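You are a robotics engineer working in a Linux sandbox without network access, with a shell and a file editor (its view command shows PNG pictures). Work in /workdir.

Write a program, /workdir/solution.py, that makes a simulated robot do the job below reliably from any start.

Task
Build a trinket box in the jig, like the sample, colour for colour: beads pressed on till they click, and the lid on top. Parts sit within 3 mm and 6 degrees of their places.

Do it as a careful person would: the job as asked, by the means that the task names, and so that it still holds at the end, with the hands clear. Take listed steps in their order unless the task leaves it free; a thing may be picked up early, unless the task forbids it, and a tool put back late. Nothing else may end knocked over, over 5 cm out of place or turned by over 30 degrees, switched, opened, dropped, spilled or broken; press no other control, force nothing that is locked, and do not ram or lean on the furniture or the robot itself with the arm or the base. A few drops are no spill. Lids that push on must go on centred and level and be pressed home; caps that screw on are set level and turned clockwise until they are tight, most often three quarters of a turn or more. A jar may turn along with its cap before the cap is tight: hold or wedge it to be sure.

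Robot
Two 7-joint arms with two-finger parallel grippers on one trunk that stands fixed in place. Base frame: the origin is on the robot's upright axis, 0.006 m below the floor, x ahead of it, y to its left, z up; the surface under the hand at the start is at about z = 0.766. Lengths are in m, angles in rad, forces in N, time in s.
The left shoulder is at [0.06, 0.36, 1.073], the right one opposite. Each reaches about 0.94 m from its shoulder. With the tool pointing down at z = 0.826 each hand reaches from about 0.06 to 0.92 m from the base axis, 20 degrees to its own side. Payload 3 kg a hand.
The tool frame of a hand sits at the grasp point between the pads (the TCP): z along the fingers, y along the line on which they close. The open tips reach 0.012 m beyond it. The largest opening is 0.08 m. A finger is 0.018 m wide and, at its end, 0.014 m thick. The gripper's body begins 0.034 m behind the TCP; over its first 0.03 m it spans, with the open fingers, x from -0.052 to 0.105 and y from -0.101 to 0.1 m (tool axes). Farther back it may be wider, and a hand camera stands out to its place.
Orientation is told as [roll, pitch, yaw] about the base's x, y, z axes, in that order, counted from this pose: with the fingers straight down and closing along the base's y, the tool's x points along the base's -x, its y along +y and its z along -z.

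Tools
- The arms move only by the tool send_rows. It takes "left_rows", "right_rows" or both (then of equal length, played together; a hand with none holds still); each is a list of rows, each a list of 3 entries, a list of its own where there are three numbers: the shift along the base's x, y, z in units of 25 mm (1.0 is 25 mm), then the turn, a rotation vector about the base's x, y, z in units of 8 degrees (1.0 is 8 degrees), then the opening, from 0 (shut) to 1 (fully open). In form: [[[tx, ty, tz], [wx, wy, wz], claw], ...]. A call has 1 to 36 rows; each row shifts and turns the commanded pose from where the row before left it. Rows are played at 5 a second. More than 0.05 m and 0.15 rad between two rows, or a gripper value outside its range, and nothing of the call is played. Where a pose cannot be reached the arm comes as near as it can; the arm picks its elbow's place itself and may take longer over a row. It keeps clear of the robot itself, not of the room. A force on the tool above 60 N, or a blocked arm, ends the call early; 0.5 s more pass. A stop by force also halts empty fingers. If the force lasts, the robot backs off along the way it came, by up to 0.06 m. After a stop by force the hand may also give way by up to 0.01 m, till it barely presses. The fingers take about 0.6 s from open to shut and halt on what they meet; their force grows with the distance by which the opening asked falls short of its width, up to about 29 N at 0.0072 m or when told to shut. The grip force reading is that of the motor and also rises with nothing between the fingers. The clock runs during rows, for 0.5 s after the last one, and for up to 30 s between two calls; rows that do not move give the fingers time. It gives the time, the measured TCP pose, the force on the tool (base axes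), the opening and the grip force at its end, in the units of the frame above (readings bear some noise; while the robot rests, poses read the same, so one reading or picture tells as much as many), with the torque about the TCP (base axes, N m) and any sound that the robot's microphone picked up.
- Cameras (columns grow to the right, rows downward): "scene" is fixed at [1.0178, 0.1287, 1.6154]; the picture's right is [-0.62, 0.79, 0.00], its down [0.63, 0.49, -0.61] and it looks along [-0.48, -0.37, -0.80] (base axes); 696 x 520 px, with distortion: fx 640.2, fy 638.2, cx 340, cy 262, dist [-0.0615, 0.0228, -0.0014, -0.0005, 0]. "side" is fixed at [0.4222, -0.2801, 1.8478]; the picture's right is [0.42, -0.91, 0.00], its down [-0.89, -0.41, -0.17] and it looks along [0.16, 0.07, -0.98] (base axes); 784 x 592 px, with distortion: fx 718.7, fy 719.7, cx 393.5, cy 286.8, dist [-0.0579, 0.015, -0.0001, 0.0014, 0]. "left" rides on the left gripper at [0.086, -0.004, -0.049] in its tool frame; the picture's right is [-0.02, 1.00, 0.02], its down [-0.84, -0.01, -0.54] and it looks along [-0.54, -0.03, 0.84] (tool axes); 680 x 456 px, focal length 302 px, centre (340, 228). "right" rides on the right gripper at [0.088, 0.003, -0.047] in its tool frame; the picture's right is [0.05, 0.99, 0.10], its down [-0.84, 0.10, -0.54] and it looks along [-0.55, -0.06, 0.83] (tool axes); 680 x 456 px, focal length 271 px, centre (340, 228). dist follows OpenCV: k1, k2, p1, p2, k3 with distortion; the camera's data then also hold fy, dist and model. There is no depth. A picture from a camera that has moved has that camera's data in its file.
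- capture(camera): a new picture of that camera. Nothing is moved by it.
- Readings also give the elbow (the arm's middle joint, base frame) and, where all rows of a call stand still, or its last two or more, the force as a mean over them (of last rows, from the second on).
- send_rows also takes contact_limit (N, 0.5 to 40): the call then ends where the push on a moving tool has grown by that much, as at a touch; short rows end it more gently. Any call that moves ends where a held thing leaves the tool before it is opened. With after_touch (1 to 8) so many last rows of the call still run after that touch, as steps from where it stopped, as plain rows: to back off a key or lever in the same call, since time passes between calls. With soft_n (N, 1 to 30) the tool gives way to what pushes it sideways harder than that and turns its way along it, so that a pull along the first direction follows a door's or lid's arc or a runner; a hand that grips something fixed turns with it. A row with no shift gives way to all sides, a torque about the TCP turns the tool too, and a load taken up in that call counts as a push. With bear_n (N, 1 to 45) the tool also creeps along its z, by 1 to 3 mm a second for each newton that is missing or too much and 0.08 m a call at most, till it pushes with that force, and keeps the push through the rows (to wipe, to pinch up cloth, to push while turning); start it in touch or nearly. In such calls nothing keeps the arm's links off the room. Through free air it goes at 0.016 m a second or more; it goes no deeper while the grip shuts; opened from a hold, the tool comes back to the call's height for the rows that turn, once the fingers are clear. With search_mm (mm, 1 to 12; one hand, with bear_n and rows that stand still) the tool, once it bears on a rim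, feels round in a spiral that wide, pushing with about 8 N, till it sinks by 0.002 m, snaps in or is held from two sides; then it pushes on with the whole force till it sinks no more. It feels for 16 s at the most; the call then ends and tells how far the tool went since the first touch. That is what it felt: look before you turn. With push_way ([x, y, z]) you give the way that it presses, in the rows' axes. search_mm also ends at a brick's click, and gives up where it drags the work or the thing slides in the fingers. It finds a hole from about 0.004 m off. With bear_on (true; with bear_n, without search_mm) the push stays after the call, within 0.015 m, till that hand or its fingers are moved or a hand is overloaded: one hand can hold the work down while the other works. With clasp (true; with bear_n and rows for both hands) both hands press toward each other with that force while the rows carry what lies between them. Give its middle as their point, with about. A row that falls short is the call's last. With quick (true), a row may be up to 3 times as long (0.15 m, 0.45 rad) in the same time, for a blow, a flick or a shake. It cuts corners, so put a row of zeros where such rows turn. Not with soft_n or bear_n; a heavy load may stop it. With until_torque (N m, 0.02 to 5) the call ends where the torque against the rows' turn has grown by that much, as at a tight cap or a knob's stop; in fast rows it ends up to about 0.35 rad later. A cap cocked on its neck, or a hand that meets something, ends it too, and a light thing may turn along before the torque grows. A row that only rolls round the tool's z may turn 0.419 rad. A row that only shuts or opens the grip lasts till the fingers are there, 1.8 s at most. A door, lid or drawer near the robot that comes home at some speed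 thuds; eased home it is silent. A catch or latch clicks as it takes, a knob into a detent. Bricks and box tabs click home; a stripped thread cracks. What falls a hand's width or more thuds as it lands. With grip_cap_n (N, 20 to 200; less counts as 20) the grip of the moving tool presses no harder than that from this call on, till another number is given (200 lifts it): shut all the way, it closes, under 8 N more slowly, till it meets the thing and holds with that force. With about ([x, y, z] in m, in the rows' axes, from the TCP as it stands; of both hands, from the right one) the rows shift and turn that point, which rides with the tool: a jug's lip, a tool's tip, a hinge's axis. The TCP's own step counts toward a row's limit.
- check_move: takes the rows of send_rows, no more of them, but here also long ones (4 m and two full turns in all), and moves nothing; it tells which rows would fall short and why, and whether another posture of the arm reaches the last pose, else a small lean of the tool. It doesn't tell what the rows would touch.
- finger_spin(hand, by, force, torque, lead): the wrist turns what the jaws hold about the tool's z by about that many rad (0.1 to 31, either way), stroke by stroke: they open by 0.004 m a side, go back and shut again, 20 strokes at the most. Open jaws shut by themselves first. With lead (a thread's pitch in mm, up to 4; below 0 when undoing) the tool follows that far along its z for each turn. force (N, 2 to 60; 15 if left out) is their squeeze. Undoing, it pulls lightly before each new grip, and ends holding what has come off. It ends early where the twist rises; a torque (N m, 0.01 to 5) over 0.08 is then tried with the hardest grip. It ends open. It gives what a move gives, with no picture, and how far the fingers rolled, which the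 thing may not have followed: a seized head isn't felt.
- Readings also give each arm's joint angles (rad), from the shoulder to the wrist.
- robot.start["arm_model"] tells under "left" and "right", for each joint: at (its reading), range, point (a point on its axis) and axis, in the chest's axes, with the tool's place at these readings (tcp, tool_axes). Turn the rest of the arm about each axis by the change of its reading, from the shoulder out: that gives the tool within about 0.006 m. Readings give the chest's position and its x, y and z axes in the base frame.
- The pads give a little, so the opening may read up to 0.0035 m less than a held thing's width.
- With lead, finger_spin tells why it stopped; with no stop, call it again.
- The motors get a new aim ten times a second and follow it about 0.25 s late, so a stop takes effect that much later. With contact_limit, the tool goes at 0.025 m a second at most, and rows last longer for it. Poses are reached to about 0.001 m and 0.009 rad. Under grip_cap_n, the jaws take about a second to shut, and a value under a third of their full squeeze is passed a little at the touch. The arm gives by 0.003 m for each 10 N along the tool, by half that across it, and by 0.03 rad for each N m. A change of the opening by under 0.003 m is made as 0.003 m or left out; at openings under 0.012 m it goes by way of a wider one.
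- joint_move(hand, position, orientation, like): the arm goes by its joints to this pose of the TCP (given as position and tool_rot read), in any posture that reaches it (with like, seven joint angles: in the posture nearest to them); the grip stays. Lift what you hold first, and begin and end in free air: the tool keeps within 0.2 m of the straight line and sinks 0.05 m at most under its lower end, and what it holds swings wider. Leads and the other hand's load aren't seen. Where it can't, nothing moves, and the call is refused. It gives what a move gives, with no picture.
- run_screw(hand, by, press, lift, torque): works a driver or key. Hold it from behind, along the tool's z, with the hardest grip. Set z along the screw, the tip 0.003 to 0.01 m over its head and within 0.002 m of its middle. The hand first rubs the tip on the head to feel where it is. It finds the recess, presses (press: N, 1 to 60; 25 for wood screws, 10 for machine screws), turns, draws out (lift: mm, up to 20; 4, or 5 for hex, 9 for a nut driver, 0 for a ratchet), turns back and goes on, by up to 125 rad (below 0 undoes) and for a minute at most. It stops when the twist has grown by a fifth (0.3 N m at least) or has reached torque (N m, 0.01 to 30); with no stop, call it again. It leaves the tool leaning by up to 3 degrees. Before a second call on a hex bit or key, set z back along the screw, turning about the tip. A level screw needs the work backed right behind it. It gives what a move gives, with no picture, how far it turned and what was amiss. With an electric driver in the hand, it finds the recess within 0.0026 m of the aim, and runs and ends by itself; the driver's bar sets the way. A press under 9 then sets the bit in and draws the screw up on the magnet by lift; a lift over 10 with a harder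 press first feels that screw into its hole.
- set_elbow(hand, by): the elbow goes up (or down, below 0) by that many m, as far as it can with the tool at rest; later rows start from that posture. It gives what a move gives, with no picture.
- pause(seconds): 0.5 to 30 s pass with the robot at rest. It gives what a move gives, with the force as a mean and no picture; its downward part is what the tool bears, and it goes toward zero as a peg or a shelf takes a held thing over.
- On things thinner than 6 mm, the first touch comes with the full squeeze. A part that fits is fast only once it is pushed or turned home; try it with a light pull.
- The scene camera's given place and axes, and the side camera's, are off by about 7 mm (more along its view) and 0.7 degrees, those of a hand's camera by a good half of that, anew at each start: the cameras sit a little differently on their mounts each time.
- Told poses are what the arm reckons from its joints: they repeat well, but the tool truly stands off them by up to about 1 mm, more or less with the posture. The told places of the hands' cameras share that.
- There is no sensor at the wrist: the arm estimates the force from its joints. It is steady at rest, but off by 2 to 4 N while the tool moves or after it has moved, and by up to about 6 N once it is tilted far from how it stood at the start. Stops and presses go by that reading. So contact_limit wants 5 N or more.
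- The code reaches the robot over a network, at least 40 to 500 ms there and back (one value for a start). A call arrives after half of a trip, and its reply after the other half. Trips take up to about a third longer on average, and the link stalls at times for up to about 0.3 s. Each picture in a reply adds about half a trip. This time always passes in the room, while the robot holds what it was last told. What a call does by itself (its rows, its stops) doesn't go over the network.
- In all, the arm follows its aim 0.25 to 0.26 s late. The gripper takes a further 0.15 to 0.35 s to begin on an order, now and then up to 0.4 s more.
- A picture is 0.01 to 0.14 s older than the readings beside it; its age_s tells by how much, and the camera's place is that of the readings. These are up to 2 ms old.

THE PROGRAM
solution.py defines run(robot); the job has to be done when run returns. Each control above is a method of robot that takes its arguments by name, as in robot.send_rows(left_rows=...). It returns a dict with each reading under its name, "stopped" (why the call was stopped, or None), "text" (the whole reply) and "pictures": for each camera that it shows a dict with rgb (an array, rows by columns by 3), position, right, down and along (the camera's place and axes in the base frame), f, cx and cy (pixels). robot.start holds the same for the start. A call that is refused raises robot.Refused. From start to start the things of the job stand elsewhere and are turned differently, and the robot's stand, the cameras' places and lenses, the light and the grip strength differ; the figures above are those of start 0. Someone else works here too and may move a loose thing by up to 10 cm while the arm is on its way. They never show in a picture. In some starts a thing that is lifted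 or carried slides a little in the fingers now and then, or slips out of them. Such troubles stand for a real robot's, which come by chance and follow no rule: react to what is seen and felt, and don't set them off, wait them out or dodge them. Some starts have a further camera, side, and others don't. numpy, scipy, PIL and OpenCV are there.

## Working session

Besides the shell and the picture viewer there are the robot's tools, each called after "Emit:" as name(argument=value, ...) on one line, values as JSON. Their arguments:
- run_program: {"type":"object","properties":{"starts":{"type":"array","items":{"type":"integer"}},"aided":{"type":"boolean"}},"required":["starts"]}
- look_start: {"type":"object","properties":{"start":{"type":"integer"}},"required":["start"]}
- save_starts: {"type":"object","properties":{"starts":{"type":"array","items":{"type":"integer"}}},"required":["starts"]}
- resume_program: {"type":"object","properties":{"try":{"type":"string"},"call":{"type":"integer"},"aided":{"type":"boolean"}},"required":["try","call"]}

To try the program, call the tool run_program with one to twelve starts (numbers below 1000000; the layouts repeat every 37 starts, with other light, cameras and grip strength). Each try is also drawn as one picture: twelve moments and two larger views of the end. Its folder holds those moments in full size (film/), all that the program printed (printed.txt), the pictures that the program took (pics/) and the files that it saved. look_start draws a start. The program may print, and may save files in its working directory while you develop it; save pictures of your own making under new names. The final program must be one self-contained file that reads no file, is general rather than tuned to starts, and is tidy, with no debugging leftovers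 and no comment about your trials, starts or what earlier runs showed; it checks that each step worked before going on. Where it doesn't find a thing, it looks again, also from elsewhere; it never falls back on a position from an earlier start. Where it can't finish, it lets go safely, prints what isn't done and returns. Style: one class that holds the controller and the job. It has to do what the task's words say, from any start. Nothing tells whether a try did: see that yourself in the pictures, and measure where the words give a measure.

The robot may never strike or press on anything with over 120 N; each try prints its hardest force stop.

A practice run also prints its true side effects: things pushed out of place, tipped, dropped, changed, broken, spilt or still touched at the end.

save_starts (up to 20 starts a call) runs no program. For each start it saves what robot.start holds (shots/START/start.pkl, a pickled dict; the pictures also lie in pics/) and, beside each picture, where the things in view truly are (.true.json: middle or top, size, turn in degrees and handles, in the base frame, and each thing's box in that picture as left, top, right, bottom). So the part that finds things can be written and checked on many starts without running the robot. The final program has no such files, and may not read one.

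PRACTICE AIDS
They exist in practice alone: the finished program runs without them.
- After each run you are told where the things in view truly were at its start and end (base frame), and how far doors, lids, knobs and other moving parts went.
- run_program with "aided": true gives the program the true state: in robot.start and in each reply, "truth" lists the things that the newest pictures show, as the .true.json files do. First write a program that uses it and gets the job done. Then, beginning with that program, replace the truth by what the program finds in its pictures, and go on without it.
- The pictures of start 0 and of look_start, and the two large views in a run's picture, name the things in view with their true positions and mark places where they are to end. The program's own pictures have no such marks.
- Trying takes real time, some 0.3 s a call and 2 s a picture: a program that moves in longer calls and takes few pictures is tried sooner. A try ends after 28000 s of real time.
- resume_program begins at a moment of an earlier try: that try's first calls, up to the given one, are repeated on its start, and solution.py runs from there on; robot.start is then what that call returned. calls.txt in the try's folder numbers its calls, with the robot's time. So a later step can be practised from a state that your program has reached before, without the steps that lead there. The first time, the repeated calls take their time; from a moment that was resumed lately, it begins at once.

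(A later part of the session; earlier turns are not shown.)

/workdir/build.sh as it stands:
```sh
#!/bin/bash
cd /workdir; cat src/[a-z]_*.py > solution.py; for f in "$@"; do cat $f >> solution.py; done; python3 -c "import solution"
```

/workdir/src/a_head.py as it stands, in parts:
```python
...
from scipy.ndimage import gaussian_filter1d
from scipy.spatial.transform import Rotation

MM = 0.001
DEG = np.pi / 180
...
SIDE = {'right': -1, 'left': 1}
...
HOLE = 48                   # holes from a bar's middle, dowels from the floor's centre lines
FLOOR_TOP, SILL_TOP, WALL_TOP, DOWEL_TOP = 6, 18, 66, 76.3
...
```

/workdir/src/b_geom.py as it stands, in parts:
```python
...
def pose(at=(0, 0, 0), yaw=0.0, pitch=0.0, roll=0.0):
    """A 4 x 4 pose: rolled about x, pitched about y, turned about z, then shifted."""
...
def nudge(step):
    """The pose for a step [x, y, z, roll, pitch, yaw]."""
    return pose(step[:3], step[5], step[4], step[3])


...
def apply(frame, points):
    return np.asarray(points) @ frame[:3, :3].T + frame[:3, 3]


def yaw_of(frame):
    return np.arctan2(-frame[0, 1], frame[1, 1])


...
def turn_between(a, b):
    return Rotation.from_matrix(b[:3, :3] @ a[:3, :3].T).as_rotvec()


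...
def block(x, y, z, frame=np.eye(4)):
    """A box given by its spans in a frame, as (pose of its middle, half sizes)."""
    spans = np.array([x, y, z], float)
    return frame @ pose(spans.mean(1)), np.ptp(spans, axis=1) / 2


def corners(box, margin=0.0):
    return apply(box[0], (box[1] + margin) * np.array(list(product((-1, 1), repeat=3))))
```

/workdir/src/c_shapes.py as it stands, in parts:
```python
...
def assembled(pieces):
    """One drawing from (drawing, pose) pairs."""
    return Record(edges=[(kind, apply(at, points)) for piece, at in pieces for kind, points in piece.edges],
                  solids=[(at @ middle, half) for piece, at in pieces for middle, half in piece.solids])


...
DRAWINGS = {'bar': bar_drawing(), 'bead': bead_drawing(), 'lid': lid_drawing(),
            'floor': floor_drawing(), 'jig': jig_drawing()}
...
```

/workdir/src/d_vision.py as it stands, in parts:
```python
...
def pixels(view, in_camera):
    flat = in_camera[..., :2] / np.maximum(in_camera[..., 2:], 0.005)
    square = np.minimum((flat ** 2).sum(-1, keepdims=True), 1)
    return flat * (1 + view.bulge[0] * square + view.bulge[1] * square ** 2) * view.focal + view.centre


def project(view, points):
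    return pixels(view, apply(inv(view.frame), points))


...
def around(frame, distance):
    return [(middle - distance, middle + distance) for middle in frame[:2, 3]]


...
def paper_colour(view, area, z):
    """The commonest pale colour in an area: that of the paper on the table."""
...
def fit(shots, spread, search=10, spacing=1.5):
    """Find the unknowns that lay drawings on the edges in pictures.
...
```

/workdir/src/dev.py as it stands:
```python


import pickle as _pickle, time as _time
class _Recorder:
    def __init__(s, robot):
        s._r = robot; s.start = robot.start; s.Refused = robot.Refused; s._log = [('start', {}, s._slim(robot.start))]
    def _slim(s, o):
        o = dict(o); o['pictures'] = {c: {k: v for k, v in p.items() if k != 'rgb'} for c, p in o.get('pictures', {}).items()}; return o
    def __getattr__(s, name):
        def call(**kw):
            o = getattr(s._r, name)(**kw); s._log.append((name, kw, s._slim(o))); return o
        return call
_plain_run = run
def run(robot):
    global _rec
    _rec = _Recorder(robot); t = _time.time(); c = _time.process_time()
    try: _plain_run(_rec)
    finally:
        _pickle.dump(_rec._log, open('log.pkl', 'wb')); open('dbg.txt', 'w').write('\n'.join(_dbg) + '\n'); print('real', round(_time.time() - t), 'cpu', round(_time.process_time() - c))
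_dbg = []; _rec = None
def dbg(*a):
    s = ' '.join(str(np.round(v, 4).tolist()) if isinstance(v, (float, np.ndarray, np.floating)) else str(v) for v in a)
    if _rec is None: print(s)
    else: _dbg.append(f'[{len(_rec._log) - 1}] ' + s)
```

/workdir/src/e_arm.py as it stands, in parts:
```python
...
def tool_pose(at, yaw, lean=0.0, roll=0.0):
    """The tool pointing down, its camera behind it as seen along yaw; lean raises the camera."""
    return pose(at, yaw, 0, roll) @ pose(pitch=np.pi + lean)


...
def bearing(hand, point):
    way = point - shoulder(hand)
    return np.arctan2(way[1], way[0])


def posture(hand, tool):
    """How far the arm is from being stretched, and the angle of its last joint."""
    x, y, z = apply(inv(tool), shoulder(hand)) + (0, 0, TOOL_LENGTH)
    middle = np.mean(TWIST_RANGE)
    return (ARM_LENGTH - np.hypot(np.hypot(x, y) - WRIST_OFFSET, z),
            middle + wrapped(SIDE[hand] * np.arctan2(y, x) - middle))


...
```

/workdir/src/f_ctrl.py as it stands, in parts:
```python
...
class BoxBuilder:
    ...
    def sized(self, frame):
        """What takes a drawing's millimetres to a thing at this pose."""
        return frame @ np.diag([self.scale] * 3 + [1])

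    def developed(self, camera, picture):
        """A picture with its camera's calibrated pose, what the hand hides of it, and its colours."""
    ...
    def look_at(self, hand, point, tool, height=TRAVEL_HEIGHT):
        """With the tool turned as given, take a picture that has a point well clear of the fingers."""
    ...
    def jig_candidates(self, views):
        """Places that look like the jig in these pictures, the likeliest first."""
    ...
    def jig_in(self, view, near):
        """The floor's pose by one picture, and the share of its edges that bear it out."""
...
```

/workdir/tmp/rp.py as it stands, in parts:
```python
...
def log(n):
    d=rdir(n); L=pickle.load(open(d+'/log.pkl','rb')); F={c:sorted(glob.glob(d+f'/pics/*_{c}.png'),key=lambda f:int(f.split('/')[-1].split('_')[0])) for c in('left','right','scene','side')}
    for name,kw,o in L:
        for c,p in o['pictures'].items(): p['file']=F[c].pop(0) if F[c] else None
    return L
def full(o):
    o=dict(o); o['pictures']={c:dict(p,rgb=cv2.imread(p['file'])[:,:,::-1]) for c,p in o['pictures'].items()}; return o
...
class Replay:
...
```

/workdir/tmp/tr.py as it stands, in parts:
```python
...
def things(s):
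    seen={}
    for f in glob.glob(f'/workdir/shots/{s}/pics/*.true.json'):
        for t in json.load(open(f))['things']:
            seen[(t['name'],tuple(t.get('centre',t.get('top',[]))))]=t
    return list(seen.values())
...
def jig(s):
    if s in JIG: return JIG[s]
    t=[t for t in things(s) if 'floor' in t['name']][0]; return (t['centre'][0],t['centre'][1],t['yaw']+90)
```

```bash
cd /workdir && cat tmp/collect.py tmp/rp.py tmp/tr.py tmp/mp.py tmp/t1.py; ls runs shots; cat shots/0/pics/*scene*.true.json | head -c 3000
```

```text
    def calibrate(self, hand, near):
        """Look at the jig from several sides; find the camera's true mounting and the floor's pose."""
        views, floors = [], []
        for turn, lean, height in ((-70, 20, 0.14), (0, 0, 0.115), (0, 0, 0.25), (90, -10, 0.125), (170, 35, 0.13)):
            yaw = bearing(hand, near[:3, 3]) - SIDE[hand] * turn * DEG
            view = self.look_at(hand, near[:3, 3], tool_pose(near[:3, 3], yaw, lean * DEG), height)
            floor, share = self.jig_in(view, near)
            dbg(hand, turn, share, None if floor is None else np.r_[floor[:3, 3], yaw_of(floor)])
            if share > 0.4: near = floor
        return near


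def run(robot):
    b = BoxBuilder(robot)
    near = b.jig_candidates([b.developed(c, p) for c, p in robot.start['pictures'].items()])[0]
    b.park('left')
    near = b.calibrate('right', near); b.table = near[2, 3]
    for y in (-0.25, 0.05):
        b.look_at('right', near[:3, 3] + (-0.07, y, 0), tool_pose(near[:3, 3], 0), 0.22)
    b.park('right')
    b.calibrate('left', near)
    b.look_at('left', near[:3, 3] + (-0.07, 0.2, 0), tool_pose(near[:3, 3], 0), 0.22)
    b.look_at('left', near[:3, 3] + (-0.1, 0.27, 0), tool_pose(near[:3, 3], 45 * DEG), 0.135)
import pickle,glob,cv2,sys,numpy as np
sys.path.insert(0,'/workdir')
def rdir(n): return f'/workdir/runs/{int(n[0]):03d}_start{n[1]}'
def log(n):
    d=rdir(n); L=pickle.load(open(d+'/log.pkl','rb')); F={c:sorted(glob.glob(d+f'/pics/*_{c}.png'),key=lambda f:int(f.split('/')[-1].split('_')[0])) for c in('left','right','scene','side')}
    for name,kw,o in L:
        for c,p in o['pictures'].items(): p['file']=F[c].pop(0) if F[c] else None
    return L
def full(o):
    o=dict(o); o['pictures']={c:dict(p,rgb=cv2.imread(p['file'])[:,:,::-1]) for c,p in o['pictures'].items()}; return o
class End(BaseException): pass
class Replay:
    class Refused(Exception): pass
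    def __init__(s,n,stop=None): s.L=log(n); s.i=0; s.start=full(s.L[0][2]); s.stop=stop or len(s.L)-1; s.layout=int(rdir(n).split('start')[1])%37
    def __getattr__(s,name):
        def call(**kw):
            if s.i>=s.stop: raise End()
            if name=='capture':
                while s.L[s.i+1][0]!='capture': s.i+=1
            elif s.L[s.i+1][0]=='capture': return [l for l in s.L[:s.i+1] if l[0]!='capture'][-1][2]
            s.i+=1; return full(s.L[s.i][2])
        return call
import json,glob,pickle
def things(s):
    seen={}
    for f in glob.glob(f'/workdir/shots/{s}/pics/*.true.json'):
        for t in json.load(open(f))['things']:
            seen[(t['name'],tuple(t.get('centre',t.get('top',[]))))]=t
    return list(seen.values())
def load(s): return pickle.load(open(f'/workdir/shots/{s}/start.pkl','rb'))
import numpy as np, cv2
def proj(p,X):
    X=np.asarray(X,float); R=np.array([p['right'],p['down'],p['along']]); c=(X-p['position'])@R.T
    z=np.maximum(c[...,2],1e-6); x=c[...,0]/z; y=c[...,1]/z
    if 'dist' in p:
        k1,k2,p1,p2,k3=p['dist']; r2=x*x+y*y; k=1+k1*r2+k2*r2**2+k3*r2**3
        x,y=x*k+2*p1*x*y+p2*(r2+2*x*x), y*k+p1*(r2+2*y*y)+2*p2*x*y
    return np.stack([p['f']*x+p['cx'],p.get('fy',p['f'])*y+p['cy']],-1)
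def top(p,z,x0,x1,y0,y1,res):
    xs=np.arange(x1,x0,-res); ys=np.arange(y1,y0,-res)
    G=np.stack(list(np.meshgrid(xs,ys,indexing='ij'))+[np.full((len(xs),len(ys)),z)],-1)
    uv=proj(p,G).astype(np.float32)
    return cv2.remap(p['rgb'],uv[...,0],uv[...,1],cv2.INTER_LINEAR)
JIG={0:(0.642,-0.235,-5),2:(0.77,-0.138,3),4:(0.805,-0.094,4),11:(0.833,-0.13,-1),13:(0.824,-0.168,-3),14:(0.783,-0.155,-7),16:(0.79,-0.15,-7),24:(0.783,-0.265,-5)}
def jig(s):
    if s in JIG: return JIG[s]
    t=[t for t in things(s) if 'floor' in t['name']][0]; return (t['centre'][0],t['centre'][1],t['yaw']+90)
import sys,cv2,numpy as np,glob
# mp.py cols scale files...
cols=int(sys.argv[1]); sc=float(sys.argv[2]); ims=[]
for f in sys.argv[3:]:
    im=cv2.imread(f); im=cv2.resize(im,(int(680*sc),int(456*sc)),interpolation=cv2.INTER_AREA if sc<1 else cv2.INTER_CUBIC)
    cv2.putText(im,f.split('/')[-1],(5,18),0,0.6,(0,0,255),2); ims.append(im)
while len(ims)%cols: ims.append(ims[0]*0)
cv2.imwrite('/workdir/tmp/m.png',np.vstack([np.hstack(ims[i:i+cols]) for i in range(0,len(ims),cols)]))
import sys,time; sys.path.insert(0,'/workdir')
import tr; from solution import *
for s in range(25):
    d=tr.load(s); b=BoxBuilder(Record(start=d)); t=time.time()
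    V={c:b.developed(c,p) for c,p in d['pictures'].items()}; J=np.array(tr.jig(s)[:2])
    print(s,[[int(norm(a[:2,3]-J)*1000) for a in b.jig_candidates([V[c] for c in cs])] for cs in (list(V),['scene','left','right'],['right'],['scene'])],round(time.time()-t,1))
runs:
003_start3
004_start5
005_start54
006_start0
006_start1
006_start10
006_start11
006_start12
006_start13
006_start17
006_start19
006_start3
006_start4
006_start6
006_start8

shots:
0
1
10
11
12
13
14
15
16
17
18
19
2
20
21
22
23
24
3
4
5
6
7
8
9
{"time_s": 0.0, "things": [{"name": "purple drilled bar", "centre": [0.688, -0.041, 0.772], "size": [0.114, 0.014, 0.012], "yaw": -12.0, "tilt": 0, "foot_top_z": [0.766, 0.778], "box": [356, 396, 419, 451]}, {"name": "purple drilled bar", "centre": [0.5, -0.196, 0.772], "size": [0.114, 0.014, 0.012], "yaw": 96.0, "tilt": 0, "foot_top_z": [0.766, 0.778], "box": [348, 263, 410, 301]}, {"name": "plain drilled bar", "centre": [0.701, -0.136, 0.772], "size": [0.114, 0.014, 0.012], "yaw": -170.0, "tilt": 0, "foot_top_z": [0.766, 0.778], "box": [308, 358, 351, 425]}, {"name": "plain drilled bar", "centre": [0.656, 0.011, 0.772], "size": [0.114, 0.014, 0.012], "yaw": -6.0, "tilt": 0, "foot_top_z": [0.766, 0.778], "box": [403, 397, 460, 459]}, {"name": "green drilled bar", "centre": [0.63, -0.076, 0.772], "size": [0.114, 0.014, 0.012], "yaw": 3.0, "tilt": 0, "foot_top_z": [0.766, 0.778], "box": [369, 349, 415, 411]}, {"name": "green drilled bar", "centre": [0.648, -0.588, 0.772], "size": [0.114, 0.014, 0.012], "yaw": 141.0, "tilt": 0, "foot_top_z": [0.766, 0.778], "box": [115, 212, 182, 232]}, {"name": "pink drilled bar", "centre": [0.651, -0.354, 0.772], "size": [0.114, 0.014, 0.012], "yaw": 155.0, "tilt": 0, "foot_top_z": [0.766, 0.778], "box": [210, 275, 277, 309]}, {"name":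 "pink drilled bar", "centre": [0.665, -0.435, 0.772], "size": [0.114, 0.014, 0.012], "yaw": -55.0, "tilt": 0, "foot_top_z": [0.766, 0.778], "box": [168, 264, 237, 279]}, {"name": "knobbed stick lid", "centre": [0.511, -0.418, 0.781], "size": [0.114, 0.074, 0.03], "yaw": -124.0, "tilt": 0, "foot_top_z": [0.766, 0.796], "box": [246, 194, 302, 250]}, {"name": "corner bead", "centre": [0.54, -0.233, 0.774], "size": [0.018, 0.018, 0.017], "yaw": 179.0, "tilt": 0, "foot_top_z": [0.766, 0.783], "box": [341, 279, 352, 292]}, {"name": "corner bead", "centre": [0.547, -0.026, 0.774], "size": [0.018, 0.018, 0.017], "yaw": 99.0, "tilt": 0, "foot_top_z": [0.766, 0.783], "box": [446, 352, 458, 366]}, {"name": "corner bead", "centre": [0.52, -0.291, 0.774], "size": [0.018, 0.018, 0.017], "yaw": -55.0, "tilt": 0, "foot_top_z": [0.766, 0.783], "box": [320, 254, 332, 266]}, {"name": "corner bead", "centre": [0.536, -0.141, 0.774], "size": [0.018, 0.018, 0.017], "yaw": -99.0, "tilt": 0, "foot_top_z": [0.766, 0.783], "box": [388, 307, 399, 320]}, {"name": "sample trinket box", "centre": [0.637, 0.111, 0.814], "size": [0.12, 0.16, 0.095], "yaw": -89.0, "tilt": 0, "foot_top_z": [0.766, 0.861], "box": [431, 393, 567, 532]}, {"name": "rubber stamp", "centre": [0.855, 0.211, 0.805], "size": [0.062, 0.032, 0.078], "yaw": -56.0, "tilt": 0, "foot_top_z": [0.766, 0.844]}, {"name": "cotton rag", "centre": [0.671, 0.352, 0.767], "corners": [[0.8, 0.229, 0.766], [0.791, 0.488, 0.768], [0.525, 0.486, 0.767], [0.534, 0.226, 0.768]], "top_z": 0.77, "own_corners": [[0.525, 0.486, 0.767], [0.534, 0.226, 0.768], [0.8, 0.229, 0.766], [0.791, 0.488, 0.768]], "lies_open": 1.0, "box": [556, 452, 701, 531]}]}
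```

View /workdir/start0/pics/000_scene.png

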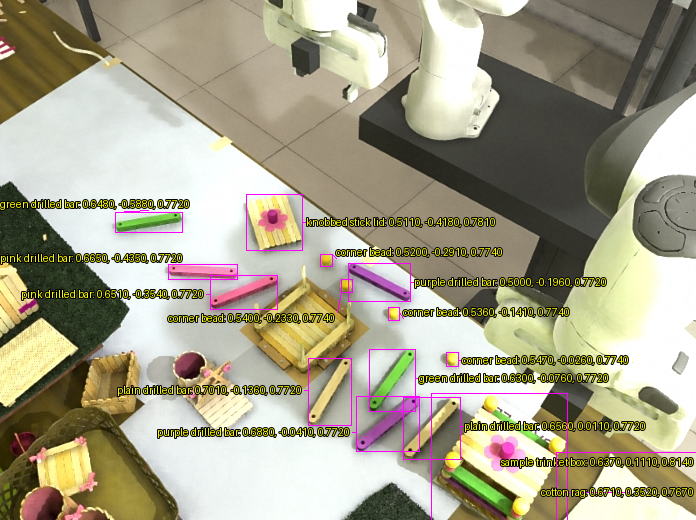

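```bash
cd /workdir && ls runs/006_start0 runs/006_start0/pics && cat runs/006_start0/dbg.txt && python3 tmp/mp.py 3 0.75 $(ls runs/006_start17/pics/*right.png | tail -7) $(ls runs/006_start17/pics/*left.png | tail -2)
```

```text
runs/006_start0:
calls.txt
dbg.txt
film
film.png
log.pkl
pics
printed.txt
solution.py

runs/006_start0/pics:
000_left.json
000_left.png
000_right.json
000_right.png
000_scene.json
000_scene.png
000_side.json
000_side.png
004_right.json
004_right.png
007_right.json
007_right.png
010_right.json
010_right.png
013_right.json
013_right.png
016_right.json
016_right.png
019_right.json
019_right.png
021_right.json
021_right.png
026_left.json
026_left.png
029_left.json
029_left.png
032_left.json
032_left.png
035_left.json
035_left.png
038_left.json
038_left.png
042_left.json
042_left.png
044_left.json
044_left.png
[3] right -70 0.8735 [0.6407, -0.2343, 0.763, -0.0924]
[5] right 0 0.8624 [0.6418, -0.235, 0.7616, -0.093]
[7] right 0 0.8376 [0.6401, -0.2355, 0.7648, -0.0929]
[9] right 90 0.8743 [0.6411, -0.2342, 0.7618, -0.0931]
[11] right 170 0.8514 [0.6435, -0.2348, 0.7637, -0.0926]
[18] left -70 0.8379 [0.6399, -0.2369, 0.7767, -0.0945]
[20] left 0 0.8687 [0.6356, -0.2331, 0.7739, -0.0962]
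[22] left 0 0.8707 [0.634, -0.233, 0.7779, -0.096]
[24] left 90 0.8623 [0.6428, -0.2289, 0.7734, -0.0964]
[26] left 170 0.8947 [0.6421, -0.2319, 0.7766, -0.0949]
```

View /workdir/tmp/m.png

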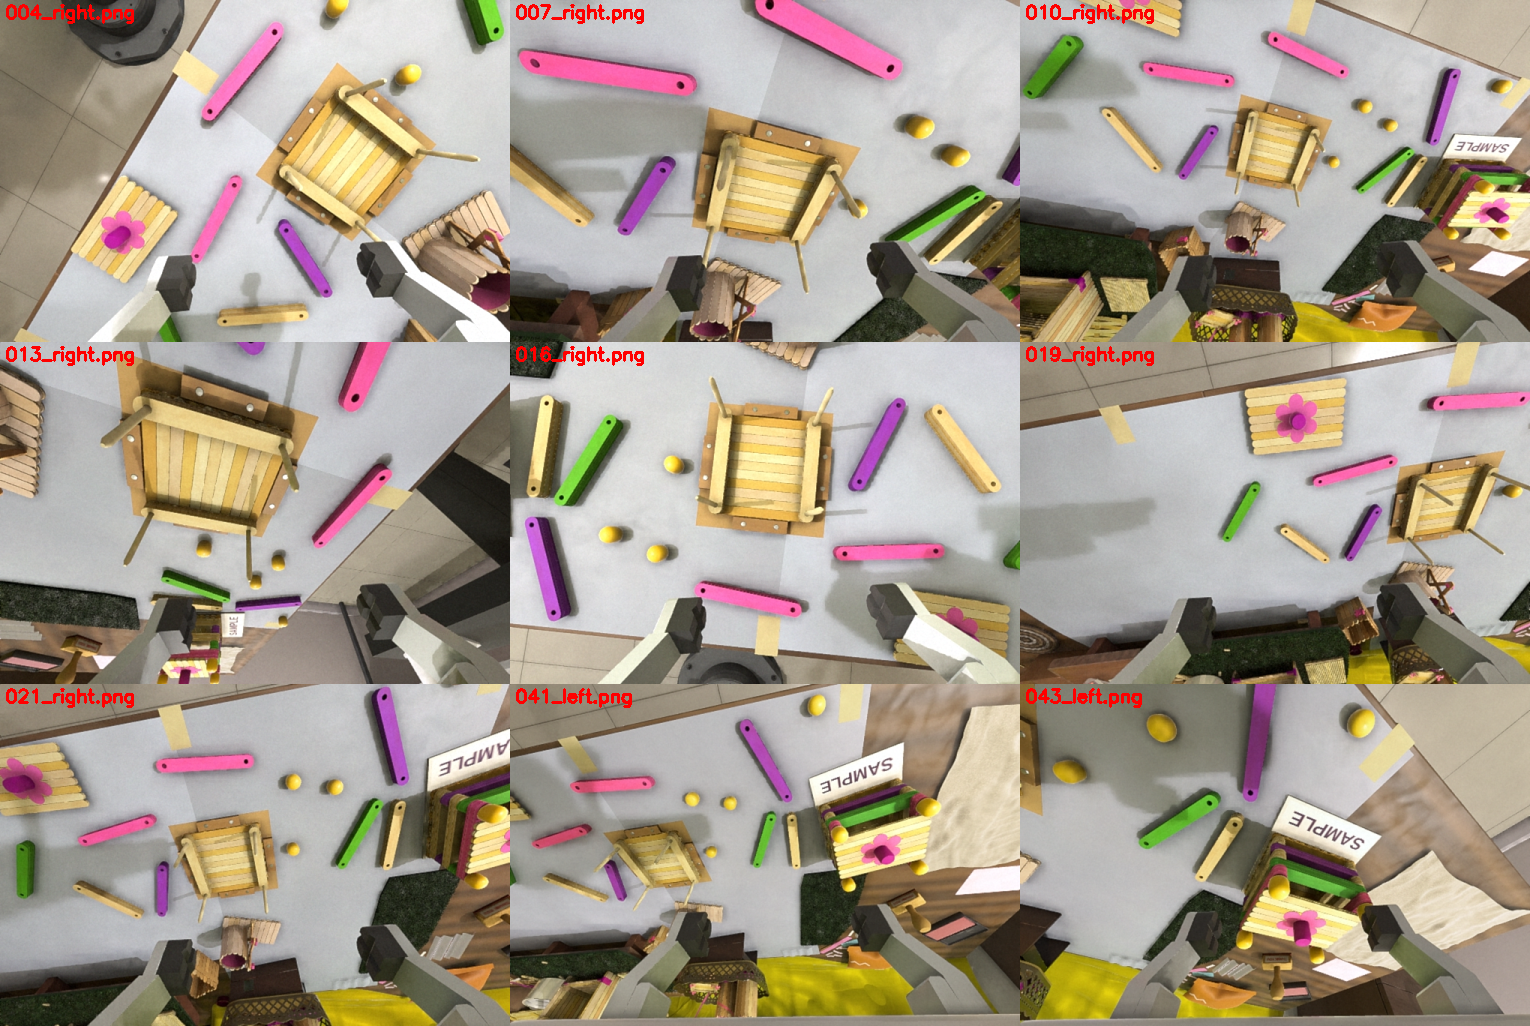

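```bash
cd /workdir && cat > src/g_calib.py <<'EOF'

    def calibrate(self, hand, near):
        """Look at the jig from five sides; find the camera's mounting, the jig's pose and the kit's size."""
        sights = []
        for turn, lean, height in ((-70, 20, 0.14), (0, 0, 0.115), (0, 0, 0.25), (90, -10, 0.125), (170, 35, 0.13)):
            yaw = bearing(hand, near[:3, 3]) - SIDE[hand] * turn * DEG
            view = self.look_at(hand, near[:3, 3], tool_pose(near[:3, 3], yaw, lean * DEG), height)
            floor, share = self.jig_in(view, near)
            if share > 0.55:
                sights.append((view, floor))
                near = floor
        if len(sights) < 4:
            return False

        def solved(x):
            return self.mount[hand] @ nudge(x[:6]), near @ pose(x[6:9], x[9]), self.scale * (1 + x[10])

        def place(x, view):
            mount, floor, scale = solved(x)
            return inv(view.tool @ mount) @ floor @ np.diag([scale] * 3 + [1])

        def misfit(x):
            marks = corners(block((-HOLE, HOLE), (-HOLE, HOLE), (0, SILL_TOP)))
            return np.r_[np.ravel([pixels(view, apply(place(x, view), marks)) - project(view, apply(self.sized(floor), marks))
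                                   for view, floor in sights]), x / spread]

        spread = np.r_[[5 * MM] * 3, [0.5 * DEG] * 3, [10 * MM] * 3, DEG, 0.04]
        drawing = assembled([(DRAWINGS['floor'], pose()), (DRAWINGS['jig'], pose())])
        rough = least_squares(misfit, spread * 0, x_scale=spread).x
        fine, share = fit([(view, drawing, lambda x, view=view: place(rough + x, view)) for view, _ in sights], spread, search=0)
        dbg('calib', hand, share, (rough + fine) / np.r_[[MM] * 3, [DEG] * 3, [MM] * 3, DEG, 1], fine / np.r_[[MM] * 3, [DEG] * 3, [MM] * 3, DEG, 1])
        self.mount[hand], self.jig, self.scale = solved(rough + fine)
        self.floor, self.table = self.jig, self.jig[2, 3]
        self.sights = sights
        return share > 0.55
EOF
sed -i 's/^from scipy.spatial.transform/from scipy.optimize import least_squares\nfrom scipy.spatial.transform/' src/a_head.py
cat > tmp/norun.py <<'EOF'


def run(robot):
    pass
EOF
./build.sh tmp/norun.py src/dev.py
cat > tmp/t2.py <<'EOF'
import sys,time,pickle; sys.path.insert(0,'/workdir'); sys.path.insert(0,'/workdir/tmp')
import tr, rp; import solution as S; from solution import *
np.set_printoptions(precision=4,suppress=True,linewidth=200)
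S.dbg=lambda *a: print('   ',*[np.round(v,2).tolist() if not isinstance(v,str) else v for v in a])
for s in map(int,sys.argv[1:]):
    r=rp.Replay((6,s)); b=BoxBuilder(r)
    caps=[rp.full(o)['pictures'] for n,k,o in r.L if n=='capture']
    it=iter(caps)
    b.look_at=lambda hand,*a,**k: b.developed(hand,next(it)[hand])
    near=b.jig_candidates([b.developed(c,p) for c,p in r.start['pictures'].items()])[0]
    T=tr.things(s); bar=[t for t in T if 'bar' in t['name']][0]
    print(s,'truth',tr.jig(s),bar['foot_top_z'],bar['size'])
    out={}
    for hand in ('right','left'):
        t=time.time(); b.calibrate(hand,near); near=b.jig
        print('  ',hand,b.jig[:3,3],round(yaw_of(b.jig)/DEG,2),round(b.scale*114000,2),round(time.time()-t,1))
        print('    paper',[paper_colour(v,around(b.jig,0.2),b.table).round().tolist() for v,_ in b.sights])
        out[hand]=(b.mount[hand],b.jig,b.scale)
        if hand=='right': next(it); next(it)
    pickle.dump(out,open(f'/workdir/tmp/cal{s}.pkl','wb'))
EOF
(python3 tmp/t2.py 0 1 3 4 6 8 > tmp/o1.txt 2>&1 &  python3 tmp/t2.py 10 11 12 13 17 19 > tmp/o2.txt 2>&1; wait); cat tmp/o1.txt tmp/o2.txt
```

```text
0 truth (0.642, -0.235, -5) [0.766, 0.778] [0.114, 0.014, 0.012]
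    calib right 0.85 [-1.12, 2.75, -9.0, -0.13, 0.18, 0.15, -1.96, -0.45, 2.26, -0.09, 0.03] [-0.2, 0.54, -2.07, 0.02, 0.03, 0.13, 0.02, -0.02, 0.05, -0.12, 0.01]
   right [ 0.6415 -0.2351  0.766 ] -5.4 113.77 12.8
    paper [[179.0, 196.0, 179.0], [169.0, 186.0, 169.0], [188.0, 205.0, 188.0], [183.0, 200.0, 183.0], [181.0, 198.0, 181.0]]
    calib left 0.87 [1.85, -0.46, 4.52, -0.19, 0.37, 0.09, -1.68, -2.76, -4.78, -0.01, 0.0] [-0.21, -0.16, 0.11, -0.04, 0.06, 0.06, -0.03, -0.04, -0.1, -0.04, -0.0]
   left [ 0.6415 -0.2353  0.7658] -5.45 113.8 12.9
    paper [[194.0, 210.0, 197.0], [188.0, 204.0, 191.0], [188.0, 203.0, 191.0], [178.0, 193.0, 183.0], [177.0, 192.0, 180.0]]
1 truth (0.708, -0.196, -6.0) [0.75, 0.762] [0.107, 0.013, 0.011]
    calib right 0.86 [1.0, -4.44, -0.49, -0.51, -0.11, -0.22, 0.91, 0.06, 6.36, 0.17, -0.03] [-0.01, -0.65, 0.85, -0.13, 0.03, -0.28, -0.0, 0.0, -0.09, 0.26, -0.0]
   right [ 0.7078 -0.1959  0.7502] -6.38 107.54 13.0
    paper [[203.0, 197.0, 173.0], [224.0, 218.0, 191.0], [219.0, 214.0, 188.0], [229.0, 223.0, 196.0], [209.0, 204.0, 179.0]]
    calib left 0.79 [1.99, 3.44, -0.4, -0.01, -0.03, -0.26, -3.81, -0.03, 0.53, 0.25, 0.0] [0.06, -0.06, -0.05, -0.01, -0.01, -0.05, 0.02, 0.02, -0.0, 0.06, 0.0]
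   left [ 0.7082 -0.1956  0.7499] -6.09 107.7 12.1
    paper [[215.0, 202.0, 197.0], [203.0, 190.0, 186.0], [186.0, 175.0, 171.0], [197.0, 185.0, 182.0], [227.0, 213.0, 209.0]]
3 truth (0.8, -0.189, -6.0) [0.756, 0.768] [0.11, 0.014, 0.012]
    calib right 0.81 [-2.49, -1.19, -8.39, -0.26, -0.03, -0.15, -0.78, 3.15, 10.08, 0.08, -0.01] [-0.02, 0.19, -1.53, -0.03, 0.02, -0.14, -0.0, -0.03, 0.15, 0.12, 0.01]
   right [ 0.7989 -0.1884  0.7551] -5.78 109.67 12.4
    paper [[216.0, 204.0, 175.0], [234.0, 221.0, 190.0], [224.0, 212.0, 182.0], [206.0, 194.0, 168.0], [213.0, 201.0, 173.0]]
    calib left 0.91 [1.68, -0.18, 7.04, 0.63, -0.0, -0.07, 2.0, -2.7, -6.49, 0.02, 0.0] [-0.45, 1.2, -1.03, 0.24, 0.11, 0.03, -0.25, 0.15, 0.86, -0.01, -0.0]
   left [ 0.7997 -0.1885  0.7561] -6.1 110.06 12.2
    paper [[215.0, 206.0, 205.0], [185.0, 179.0, 176.0], [196.0, 190.0, 188.0], [203.0, 196.0, 194.0], [205.0, 199.0, 197.0]]
4 truth (0.805, -0.094, 4) [0.758, 0.77] [0.106, 0.013, 0.011]
    calib right 0.87 [2.85, 3.6, 8.18, -0.27, -0.24, 0.05, -6.64, -2.95, 1.77, -0.09, -0.05] [0.16, -0.3, 0.65, -0.05, -0.05, 0.01, -0.03, -0.02, -0.0, -0.03, -0.0]
   right [ 0.8054 -0.0944  0.7587] 4.4 105.59 11.2
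    paper [[210.0, 212.0, 231.0], [196.0, 198.0, 216.0], [213.0, 214.0, 234.0], [213.0, 214.0, 232.0], [217.0, 218.0, 238.0]]
    calib left 0.86 [3.55, -2.14, 5.67, -0.36, -0.12, 0.13, -0.77, -3.44, -6.65, -0.21, 0.0] [0.29, -0.59, -0.09, -0.13, -0.06, -0.01, 0.11, -0.14, -0.34, -0.02, 0.0]
   left [ 0.8051 -0.0945  0.7581] 4.27 106.02 11.7
    paper [[183.0, 172.0, 189.0], [180.0, 171.0, 187.0], [177.0, 168.0, 185.0], [165.0, 157.0, 174.0], [166.0, 157.0, 173.0]]
6 truth (0.777, -0.099, 4.0) [0.761, 0.773] [0.113, 0.014, 0.012]
    calib right 0.86 [-3.66, -2.14, 4.94, 0.07, 0.34, -0.24, 3.17, 2.05, -11.68, 0.29, 0.03] [-0.18, 0.04, 0.44, 0.04, 0.09, -0.17, 0.0, 0.02, -0.0, 0.19, -0.0]
   right [ 0.7766 -0.0992  0.7609] 4.6 114.01 11.5
    paper [[228.0, 248.0, 254.0], [225.0, 243.0, 251.0], [224.0, 241.0, 249.0], [243.0, 255.0, 255.0], [241.0, 255.0, 255.0]]
    calib left 0.86 [2.2, -2.94, 1.45, -0.16, -0.33, 0.2, 1.48, -1.96, -1.06, -0.24, -0.0] [0.38, -0.34, 0.15, -0.08, -0.11, 0.09, -0.03, -0.08, -0.02, -0.11, -0.0]
   left [ 0.7756 -0.1007  0.7606] 3.94 113.78 11.7
    paper [[199.0, 231.0, 242.0], [222.0, 255.0, 255.0], [193.0, 225.0, 236.0], [185.0, 215.0, 225.0], [188.0, 219.0, 229.0]]
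8 truth (0.665, -0.057, 1.0) [0.756, 0.767] [0.107, 0.013, 0.011]
    calib right 0.86 [-1.78, -5.25, 1.58, -0.03, 0.02, 0.03, 1.43, 2.85, 7.96, -0.04, -0.04] [0.25, -0.3, 1.43, -0.01, -0.05, -0.02, -0.01, 0.01, -0.14, 0.01, -0.01]
   right [ 0.6648 -0.0562  0.7556] 0.59 106.38 11.5
    paper [[197.0, 197.0, 222.0], [171.0, 172.0, 194.0], [183.0, 184.0, 207.0], [172.0, 172.0, 193.0], [184.0, 185.0, 208.0]]
    calib left 0.83 [-1.08, 0.52, 0.38, 0.19, 0.58, -0.05, 0.17, -1.32, -1.85, 0.12, 0.01] [-0.22, 0.18, 0.31, 0.05, 0.05, 0.03, -0.01, 0.01, 0.06, -0.03, -0.0]
   left [ 0.6652 -0.0576  0.757 ] 0.87 107.22 11.6
    paper [[208.0, 205.0, 209.0], [203.0, 201.0, 206.0], [207.0, 204.0, 209.0], [202.0, 199.0, 205.0], [218.0, 215.0, 219.0]]
10 truth (0.682, -0.155, 6.0) [0.755, 0.766] [0.109, 0.013, 0.012]
    calib right 0.89 [5.66, -4.04, -1.99, 0.11, 0.02, 0.27, 4.24, -5.44, 5.7, -0.32, -0.01] [0.15, 0.22, -0.09, 0.05, -0.08, 0.3, -0.01, 0.01, 0.07, -0.32, 0.0]
   right [ 0.6821 -0.1549  0.7546] 6.14 109.17 12.6
    paper [[192.0, 177.0, 197.0], [182.0, 168.0, 186.0], [175.0, 161.0, 179.0], [176.0, 162.0, 179.0], [193.0, 177.0, 196.0]]
    calib left 0.89 [-3.46, -1.9, 2.42, -0.21, -0.14, -0.22, 3.18, 2.5, -3.81, 0.13, 0.0] [0.01, -0.37, 0.25, -0.08, 0.01, -0.14, 0.0, 0.04, 0.05, 0.12, -0.0]
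   left [ 0.6819 -0.1551  0.7548] 6.35 109.65 13.0
    paper [[168.0, 185.0, 194.0], [181.0, 200.0, 210.0], [168.0, 185.0, 195.0], [173.0, 190.0, 199.0], [175.0, 193.0, 202.0]]
11 truth (0.833, -0.13, -1) [0.76, 0.771] [0.105, 0.013, 0.011]
    calib right 0.87 [-1.0, -0.46, -5.54, -0.55, 0.32, -0.35, -3.68, 0.08, 16.18, 0.35, -0.05] [-0.24, -0.26, -0.37, -0.1, 0.09, -0.24, 0.01, 0.05, 0.06, 0.26, 0.0]
   right [ 0.833  -0.1306  0.7595] -1.27 105.51 13.0
    paper [[230.0, 250.0, 250.0], [234.0, 253.0, 252.0], [228.0, 247.0, 247.0], [226.0, 245.0, 244.0], [252.0, 254.0, 254.0]]
    calib left 0.91 [1.93, 1.55, -5.3, -0.23, 0.36, 0.22, -3.3, -2.88, 5.7, -0.13, -0.0] [0.01, -0.78, 0.1, -0.13, 0.04, -0.02, 0.33, -0.2, -0.84, 0.03, 0.0]
   left [ 0.8327 -0.1309  0.7597] -1.39 105.13 12.5
    paper [[191.0, 191.0, 200.0], [179.0, 179.0, 189.0], [192.0, 192.0, 203.0], [195.0, 196.0, 206.0], [179.0, 180.0, 189.0]]
12 truth (0.744, -0.315, -7.0) [0.766, 0.778] [0.113, 0.014, 0.012]
    calib right 0.85 [0.68, 2.1, 0.26, 0.01, 0.16, -0.25, -1.01, -1.2, -5.31, 0.25, 0.02] [0.07, 0.05, -0.16, 0.01, 0.03, -0.23, -0.02, 0.02, -0.01, 0.22, 0.0]
   right [ 0.7445 -0.3152  0.7655] -6.4 113.16 12.7
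    paper [[208.0, 232.0, 233.0], [191.0, 213.0, 214.0], [207.0, 231.0, 232.0], [214.0, 239.0, 238.0], [207.0, 231.0, 231.0]]
    calib left 0.77 [-0.4, -1.01, 1.59, 0.02, 0.51, -0.12, 0.51, -2.06, -2.51, 0.16, 0.01] [-0.65, -0.26, 0.24, 0.0, 0.15, -0.1, 0.39, -0.03, -0.82, 0.12, 0.0]
   left [ 0.7446 -0.3157  0.7634] -6.45 113.76 12.5
    paper [[255.0, 255.0, 255.0], [255.0, 255.0, 255.0], [254.0, 255.0, 255.0], [253.0, 254.0, 254.0], [254.0, 254.0, 255.0]]
13 truth (0.824, -0.168, -3) [0.77, 0.781] [0.107, 0.013, 0.011]
    calib right 0.89 [0.96, -3.14, -0.77, 0.05, 0.51, -0.0, 2.59, -2.58, 7.21, 0.03, -0.03] [-0.34, 0.17, -0.06, 0.04, 0.1, 0.01, 0.04, 0.01, 0.07, 0.01, 0.0]
   right [ 0.8237 -0.1679  0.7694] -2.92 107.58 11.2
    paper [[171.0, 182.0, 197.0], [171.0, 182.0, 197.0], [159.0, 169.0, 183.0], [165.0, 175.0, 190.0], [168.0, 179.0, 195.0]]
    calib left 0.89 [-2.15, 4.1, 6.08, -0.38, -0.03, 0.26, -4.59, 3.93, -6.1, -0.28, -0.0] [0.34, -0.58, 0.25, -0.14, -0.06, 0.05, 0.02, -0.19, -0.36, -0.09, 0.0]
   left [ 0.8233 -0.1681  0.77  ] -3.02 107.39 11.5
    paper [[178.0, 182.0, 177.0], [161.0, 166.0, 161.0], [172.0, 176.0, 172.0], [172.0, 177.0, 172.0], [169.0, 174.0, 169.0]]
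17 truth (0.829, -0.007, 5.0) [0.76, 0.772] [0.112, 0.014, 0.012]
    calib right 0.87 [-1.55, -1.54, -2.15, -0.67, 0.01, 0.67, -0.69, 0.89, -0.84, -0.72, 0.01] [-0.28, -1.08, -0.46, -0.23, 0.01, 0.2, 0.38, -0.08, -0.63, -0.23, 0.0]
   right [ 0.8281 -0.0067  0.7599] 5.18 111.66 11.4
    paper [[219.0, 220.0, 222.0], [200.0, 200.0, 201.0], [195.0, 196.0, 197.0], [193.0, 193.0, 194.0], [214.0, 215.0, 216.0]]
    calib left 0.87 [-0.4, -2.68, 3.26, -0.37, -0.23, 0.16, 1.52, 0.78, -4.22, -0.19, 0.0] [0.36, -0.6, -0.08, -0.14, -0.09, 0.11, 0.05, -0.13, -0.16, -0.14, 0.0]
   left [ 0.8283 -0.0069  0.7597] 5.37 111.94 11.4
    paper [[211.0, 209.0, 210.0], [181.0, 180.0, 180.0], [191.0, 189.0, 189.0], [187.0, 186.0, 187.0], [204.0, 202.0, 203.0]]
19 truth (0.789, -0.212, -3.0) [0.755, 0.767] [0.111, 0.014, 0.012]
    calib right 0.92 [-3.26, -0.31, -0.76, -0.39, -0.01, -0.12, -1.22, 3.28, -1.34, 0.09, 0.01] [0.1, -0.51, 0.28, -0.1, 0.0, -0.17, 0.01, -0.03, -0.05, 0.16, -0.0]
   right [ 0.7893 -0.2104  0.7547] -3.1 111.24 11.7
    paper [[175.0, 184.0, 185.0], [182.0, 192.0, 193.0], [177.0, 186.0, 187.0], [183.0, 193.0, 193.0], [185.0, 195.0, 196.0]]
    calib left 0.86 [0.67, -2.78, 5.3, -0.16, 0.08, -0.46, 2.21, -2.19, -7.0, 0.45, 0.01] [0.08, 0.06, -0.07, 0.0, -0.01, -0.02, -0.04, 0.08, 0.14, 0.02, -0.0]
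   left [ 0.7891 -0.2131  0.7537] -3.35 112.12 11.6
    paper [[181.0, 189.0, 198.0], [171.0, 178.0, 186.0], [175.0, 182.0, 191.0], [173.0, 180.0, 188.0], [180.0, 188.0, 196.0]]
```

```bash
cd /workdir && cat > tmp/t3.py <<'EOF'
import sys; sys.path.insert(0,'/workdir'); sys.path.insert(0,'/workdir/tmp')
import rp; from solution import *
np.set_printoptions(precision=2,suppress=True,linewidth=200)
def tool(o,hand):
    r,p,y=o[hand+'_tool_rot']; return pose(o[hand+'_position'],y,p,r)@pose(pitch=np.pi)
run=int(sys.argv[1])
for s in map(int,sys.argv[2:]):
    L=rp.log((run,s)); C={h:tool(L[0][2],h) for h in SIDE}
    for i,(n,k,o) in enumerate(L):
        if n!='send_rows': continue
        for h in SIDE:
            if h+'_rows' in k:
                c0=C[h].copy(); last=np.zeros(3)
                for t,w,cl in k[h+'_rows']:
                    C[h][:3,3]+=np.array(t)*0.025; C[h][:3,:3]=Rotation.from_rotvec(np.array(w)*8*DEG).as_matrix()@C[h][:3,:3]
                    if norm(t)>0: last=np.array(t)/norm(t)
                m=tool(o,h)
                print(s,i,h,len(k[h+'_rows']),'t',round(o['clock'],1),'dir',last,'err',(m[:3,3]-C[h][:3,3])*1000,turn_between(C[h],m)*1000,'F',np.array(o[h+'_ft_force']),'slack',round(posture(h,m)[0]*1000))
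EOF
python3 tmp/t3.py 6 0 17
```

```text
0 1 left 13 t 3.6 dir [-0.69  0.72  0.02] err [ 0.2 -0.4 -0.1] [-2. -2. -0.] F [ 0.9 -1.3  0.9] slack 427
0 2 right 13 t 6.9 dir [ 0.87  0.31 -0.39] err [ 0.15 -0.68 -0.2 ] [-3.46 -2.14  0.71] F [-1.5 -0.7  2.9] slack 144
0 4 right 17 t 13.4 dir [ 0.  0. -1.] err [ 0.2  -0.42  0.2 ] [ 2.5   1.49 -1.57] F [-0.4 -0.7  2.9] slack 190
0 6 right 11 t 18.6 dir [-0.43 -0.01  0.9 ] err [-0.2  -0.12 -0.1 ] [-0.42  0.86 -4.27] F [ 0.2 -0.9  1.1] slack 222
0 8 right 20 t 25.8 dir [ 0.  0. -1.] err [ 0.01  0.19 -0.4 ] [ 0.28 -3.45  1.82] F [-1.3 -1.3  1.9] slack 223
0 10 right 23 t 33.5 dir [ 0.  0. -1.] err [ 0.18 -0.76 -0.5 ] [ 1.15 -0.56  2.68] F [-0.8  0.7  1.1] slack 406
0 12 right 30 t 42.6 dir [ 0.03 -0.93  0.37] err [ 0.2  -0.88 -1.1 ] [-1.47  0.6   1.55] F [-1.1  1.2  2.1] slack 286
0 14 right 12 t 45.9 dir [-0.  1.  0.] err [-0.17 -1.01 -1.19] [-0.47  0.6   1.55] F [ 0.2 -2.3  0. ] slack 261
0 16 right 10 t 48.8 dir [-0.56 -0.82  0.16] err [-0.37  0.09 -1.19] [2.53 0.6  3.55] F [ 0.9 -0.3  0.5] slack 428
0 17 left 24 t 54.2 dir [ 0.71 -0.71  0.  ] err [-0.77  0.19  0.  ] [-1.68 -0.84  2.02] F [-0.1  0.8  0.6] slack 5
0 19 left 17 t 60.6 dir [ 0.02 -0.02 -1.  ] err [-0.21 -0.13 -0.39] [-1.71  4.54  0.13] F [-0.9  0.   1. ] slack 3
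0 21 left 13 t 66.1 dir [ 0.71 -0.71  0.  ] err [-1.11 -0.04 -0.49] [ 1.72 -1.87 -0.49] F [ 0.3 -0.7  0. ] slack 5
0 23 left 20 t 73.0 dir [ 0.02 -0.03 -1.  ] err [-0.82 -0.2  -0.69] [ 1.3   2.01 -0.49] F [ 1.9 -0.3  2.3] slack 3
0 25 left 23 t 80.5 dir [ 0.  0. -1.] err [-0.52 -0.76 -0.28] [-1.3  -1.04  3.03] F [-0.7 -1.9  1.6] slack 167
0 27 left 36 t 90.5 dir [-0.02  0.88  0.48] err [-0.33 -1.63 -0.78] [ 3.63 -1.41 -2.25] F [ 0.1 -2.1  0.9] slack 165
0 28 left 2 t 91.6 dir [0. 0. 0.] err [-0.23 -1.73 -0.88] [ 3.63 -1.42 -4.25] F [ 0.1 -2.1  0.9] slack 165
0 30 left 11 t 94.7 dir [-0.07  0.67 -0.73] err [ 0.31 -1.3  -0.67] [-3.52  1.54  1.36] F [ 1.1 -0.2 -0.8] slack 228
17 1 left 7 t 2.5 dir [-0.52  0.83  0.21] err [0.3 0.2 0.2] [-2. -0. -0.] F [2.7 0.4 1.8] slack 426
17 2 right 14 t 5.8 dir [0.92 0.4  0.  ] err [ 0.47 -0.02 -0.5 ] [-0.05 -0.05  0.64] F [-0.6  0.9 -1.6] slack 4
17 4 right 17 t 12.1 dir [ 0.03  0.01 -1.  ] err [0.45 0.32 0.6 ] [ 1.65  0.69 -2.1 ] F [ 0.   1.2 -1.4] slack 4
17 6 right 13 t 17.6 dir [0.91 0.42 0.  ] err [-0.31  0.29  0.3 ] [ 4.37  1.94 -4.41] F [ 0.6  0.2 -1.4] slack 5
17 8 right 20 t 24.6 dir [ 0.03  0.02 -1.  ] err [-0.26  0.3  -0.1 ] [-1.54 -0.12  1.17] F [ 1.   1.1 -1.9] slack 5
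17 10 right 23 t 31.9 dir [ 0.  0. -1.] err [-0.19 -0.52  0.3 ] [-1.54  1.06  2.21] F [ 0.4 -1.7 -2.2] slack 163
17 12 right 32 t 41.2 dir [ 0.09 -0.93  0.36] err [-2.23 -0.08  0.63] [ 3.74 -1.43  2.51] F [-0.2  2.2 -2.5] slack 101
17 14 right 15 t 44.9 dir [0.86 0.51 0.  ] err [-1.8   0.35  0.26] [ 1.74  1.58 -0.49] F [ 1.2 -0.8 -1.1] slack 3
17 16 right 18 t 49.2 dir [-0.62 -0.78  0.09] err [-1.1   0.65  0.79] [ 1.74  2.58 -3.48] F [-0.4  1.3 -2.5] slack 428
17 17 left 22 t 54.2 dir [ 0.94 -0.33  0.  ] err [0.53 0.47 0.13] [-0.56 -3.45  2.25] F [0.6 1.3 0.2] slack 5
17 19 left 17 t 60.5 dir [ 0.03 -0.01 -1.  ] err [ 1.48  0.22 -0.24] [-2.17 -1.26  2.96] F [0.9 1.1 1.2] slack 3
17 21 left 13 t 66.0 dir [ 0.91 -0.42  0.  ] err [ 0.58  0.46 -0.71] [-0.36 -2.11  3.85] F [ 1.4  1.5 -2.5] slack 5
17 23 left 20 t 72.7 dir [ 0.03 -0.01 -1.  ] err [ 1.39  0.14 -0.08] [-2.14 -3.24  0.85] F [-0.3  2.3  1.8] slack 4
17 25 left 23 t 79.9 dir [ 0.  0. -1.] err [ 1.13 -0.23  0.05] [1.9  4.03 1.36] F [-0.1  3.9 -0.8] slack 125
17 27 left 35 t 89.6 dir [-0.2   0.9   0.39] err [-0.58 -1.44  0.08] [ 0.59 -1.39 -1.35] F [ 1.   1.3 -2. ] slack 126
17 29 left 11 t 92.5 dir [ 0.1   0.59 -0.8 ] err [-0.11 -0.8  -0.09] [-3.55  4.38  0.26] F [ 2.   0.2 -1.2] slack 137
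```

```bash
cd /workdir && python3 tmp/mp.py 2 1 $(ls runs/006_start12/pics/*left.png | tail -2) $(ls runs/006_start6/pics/*right.png | tail -1) $(ls runs/006_start11/pics/*right.png | tail -1)
```

```text
(no output)
```

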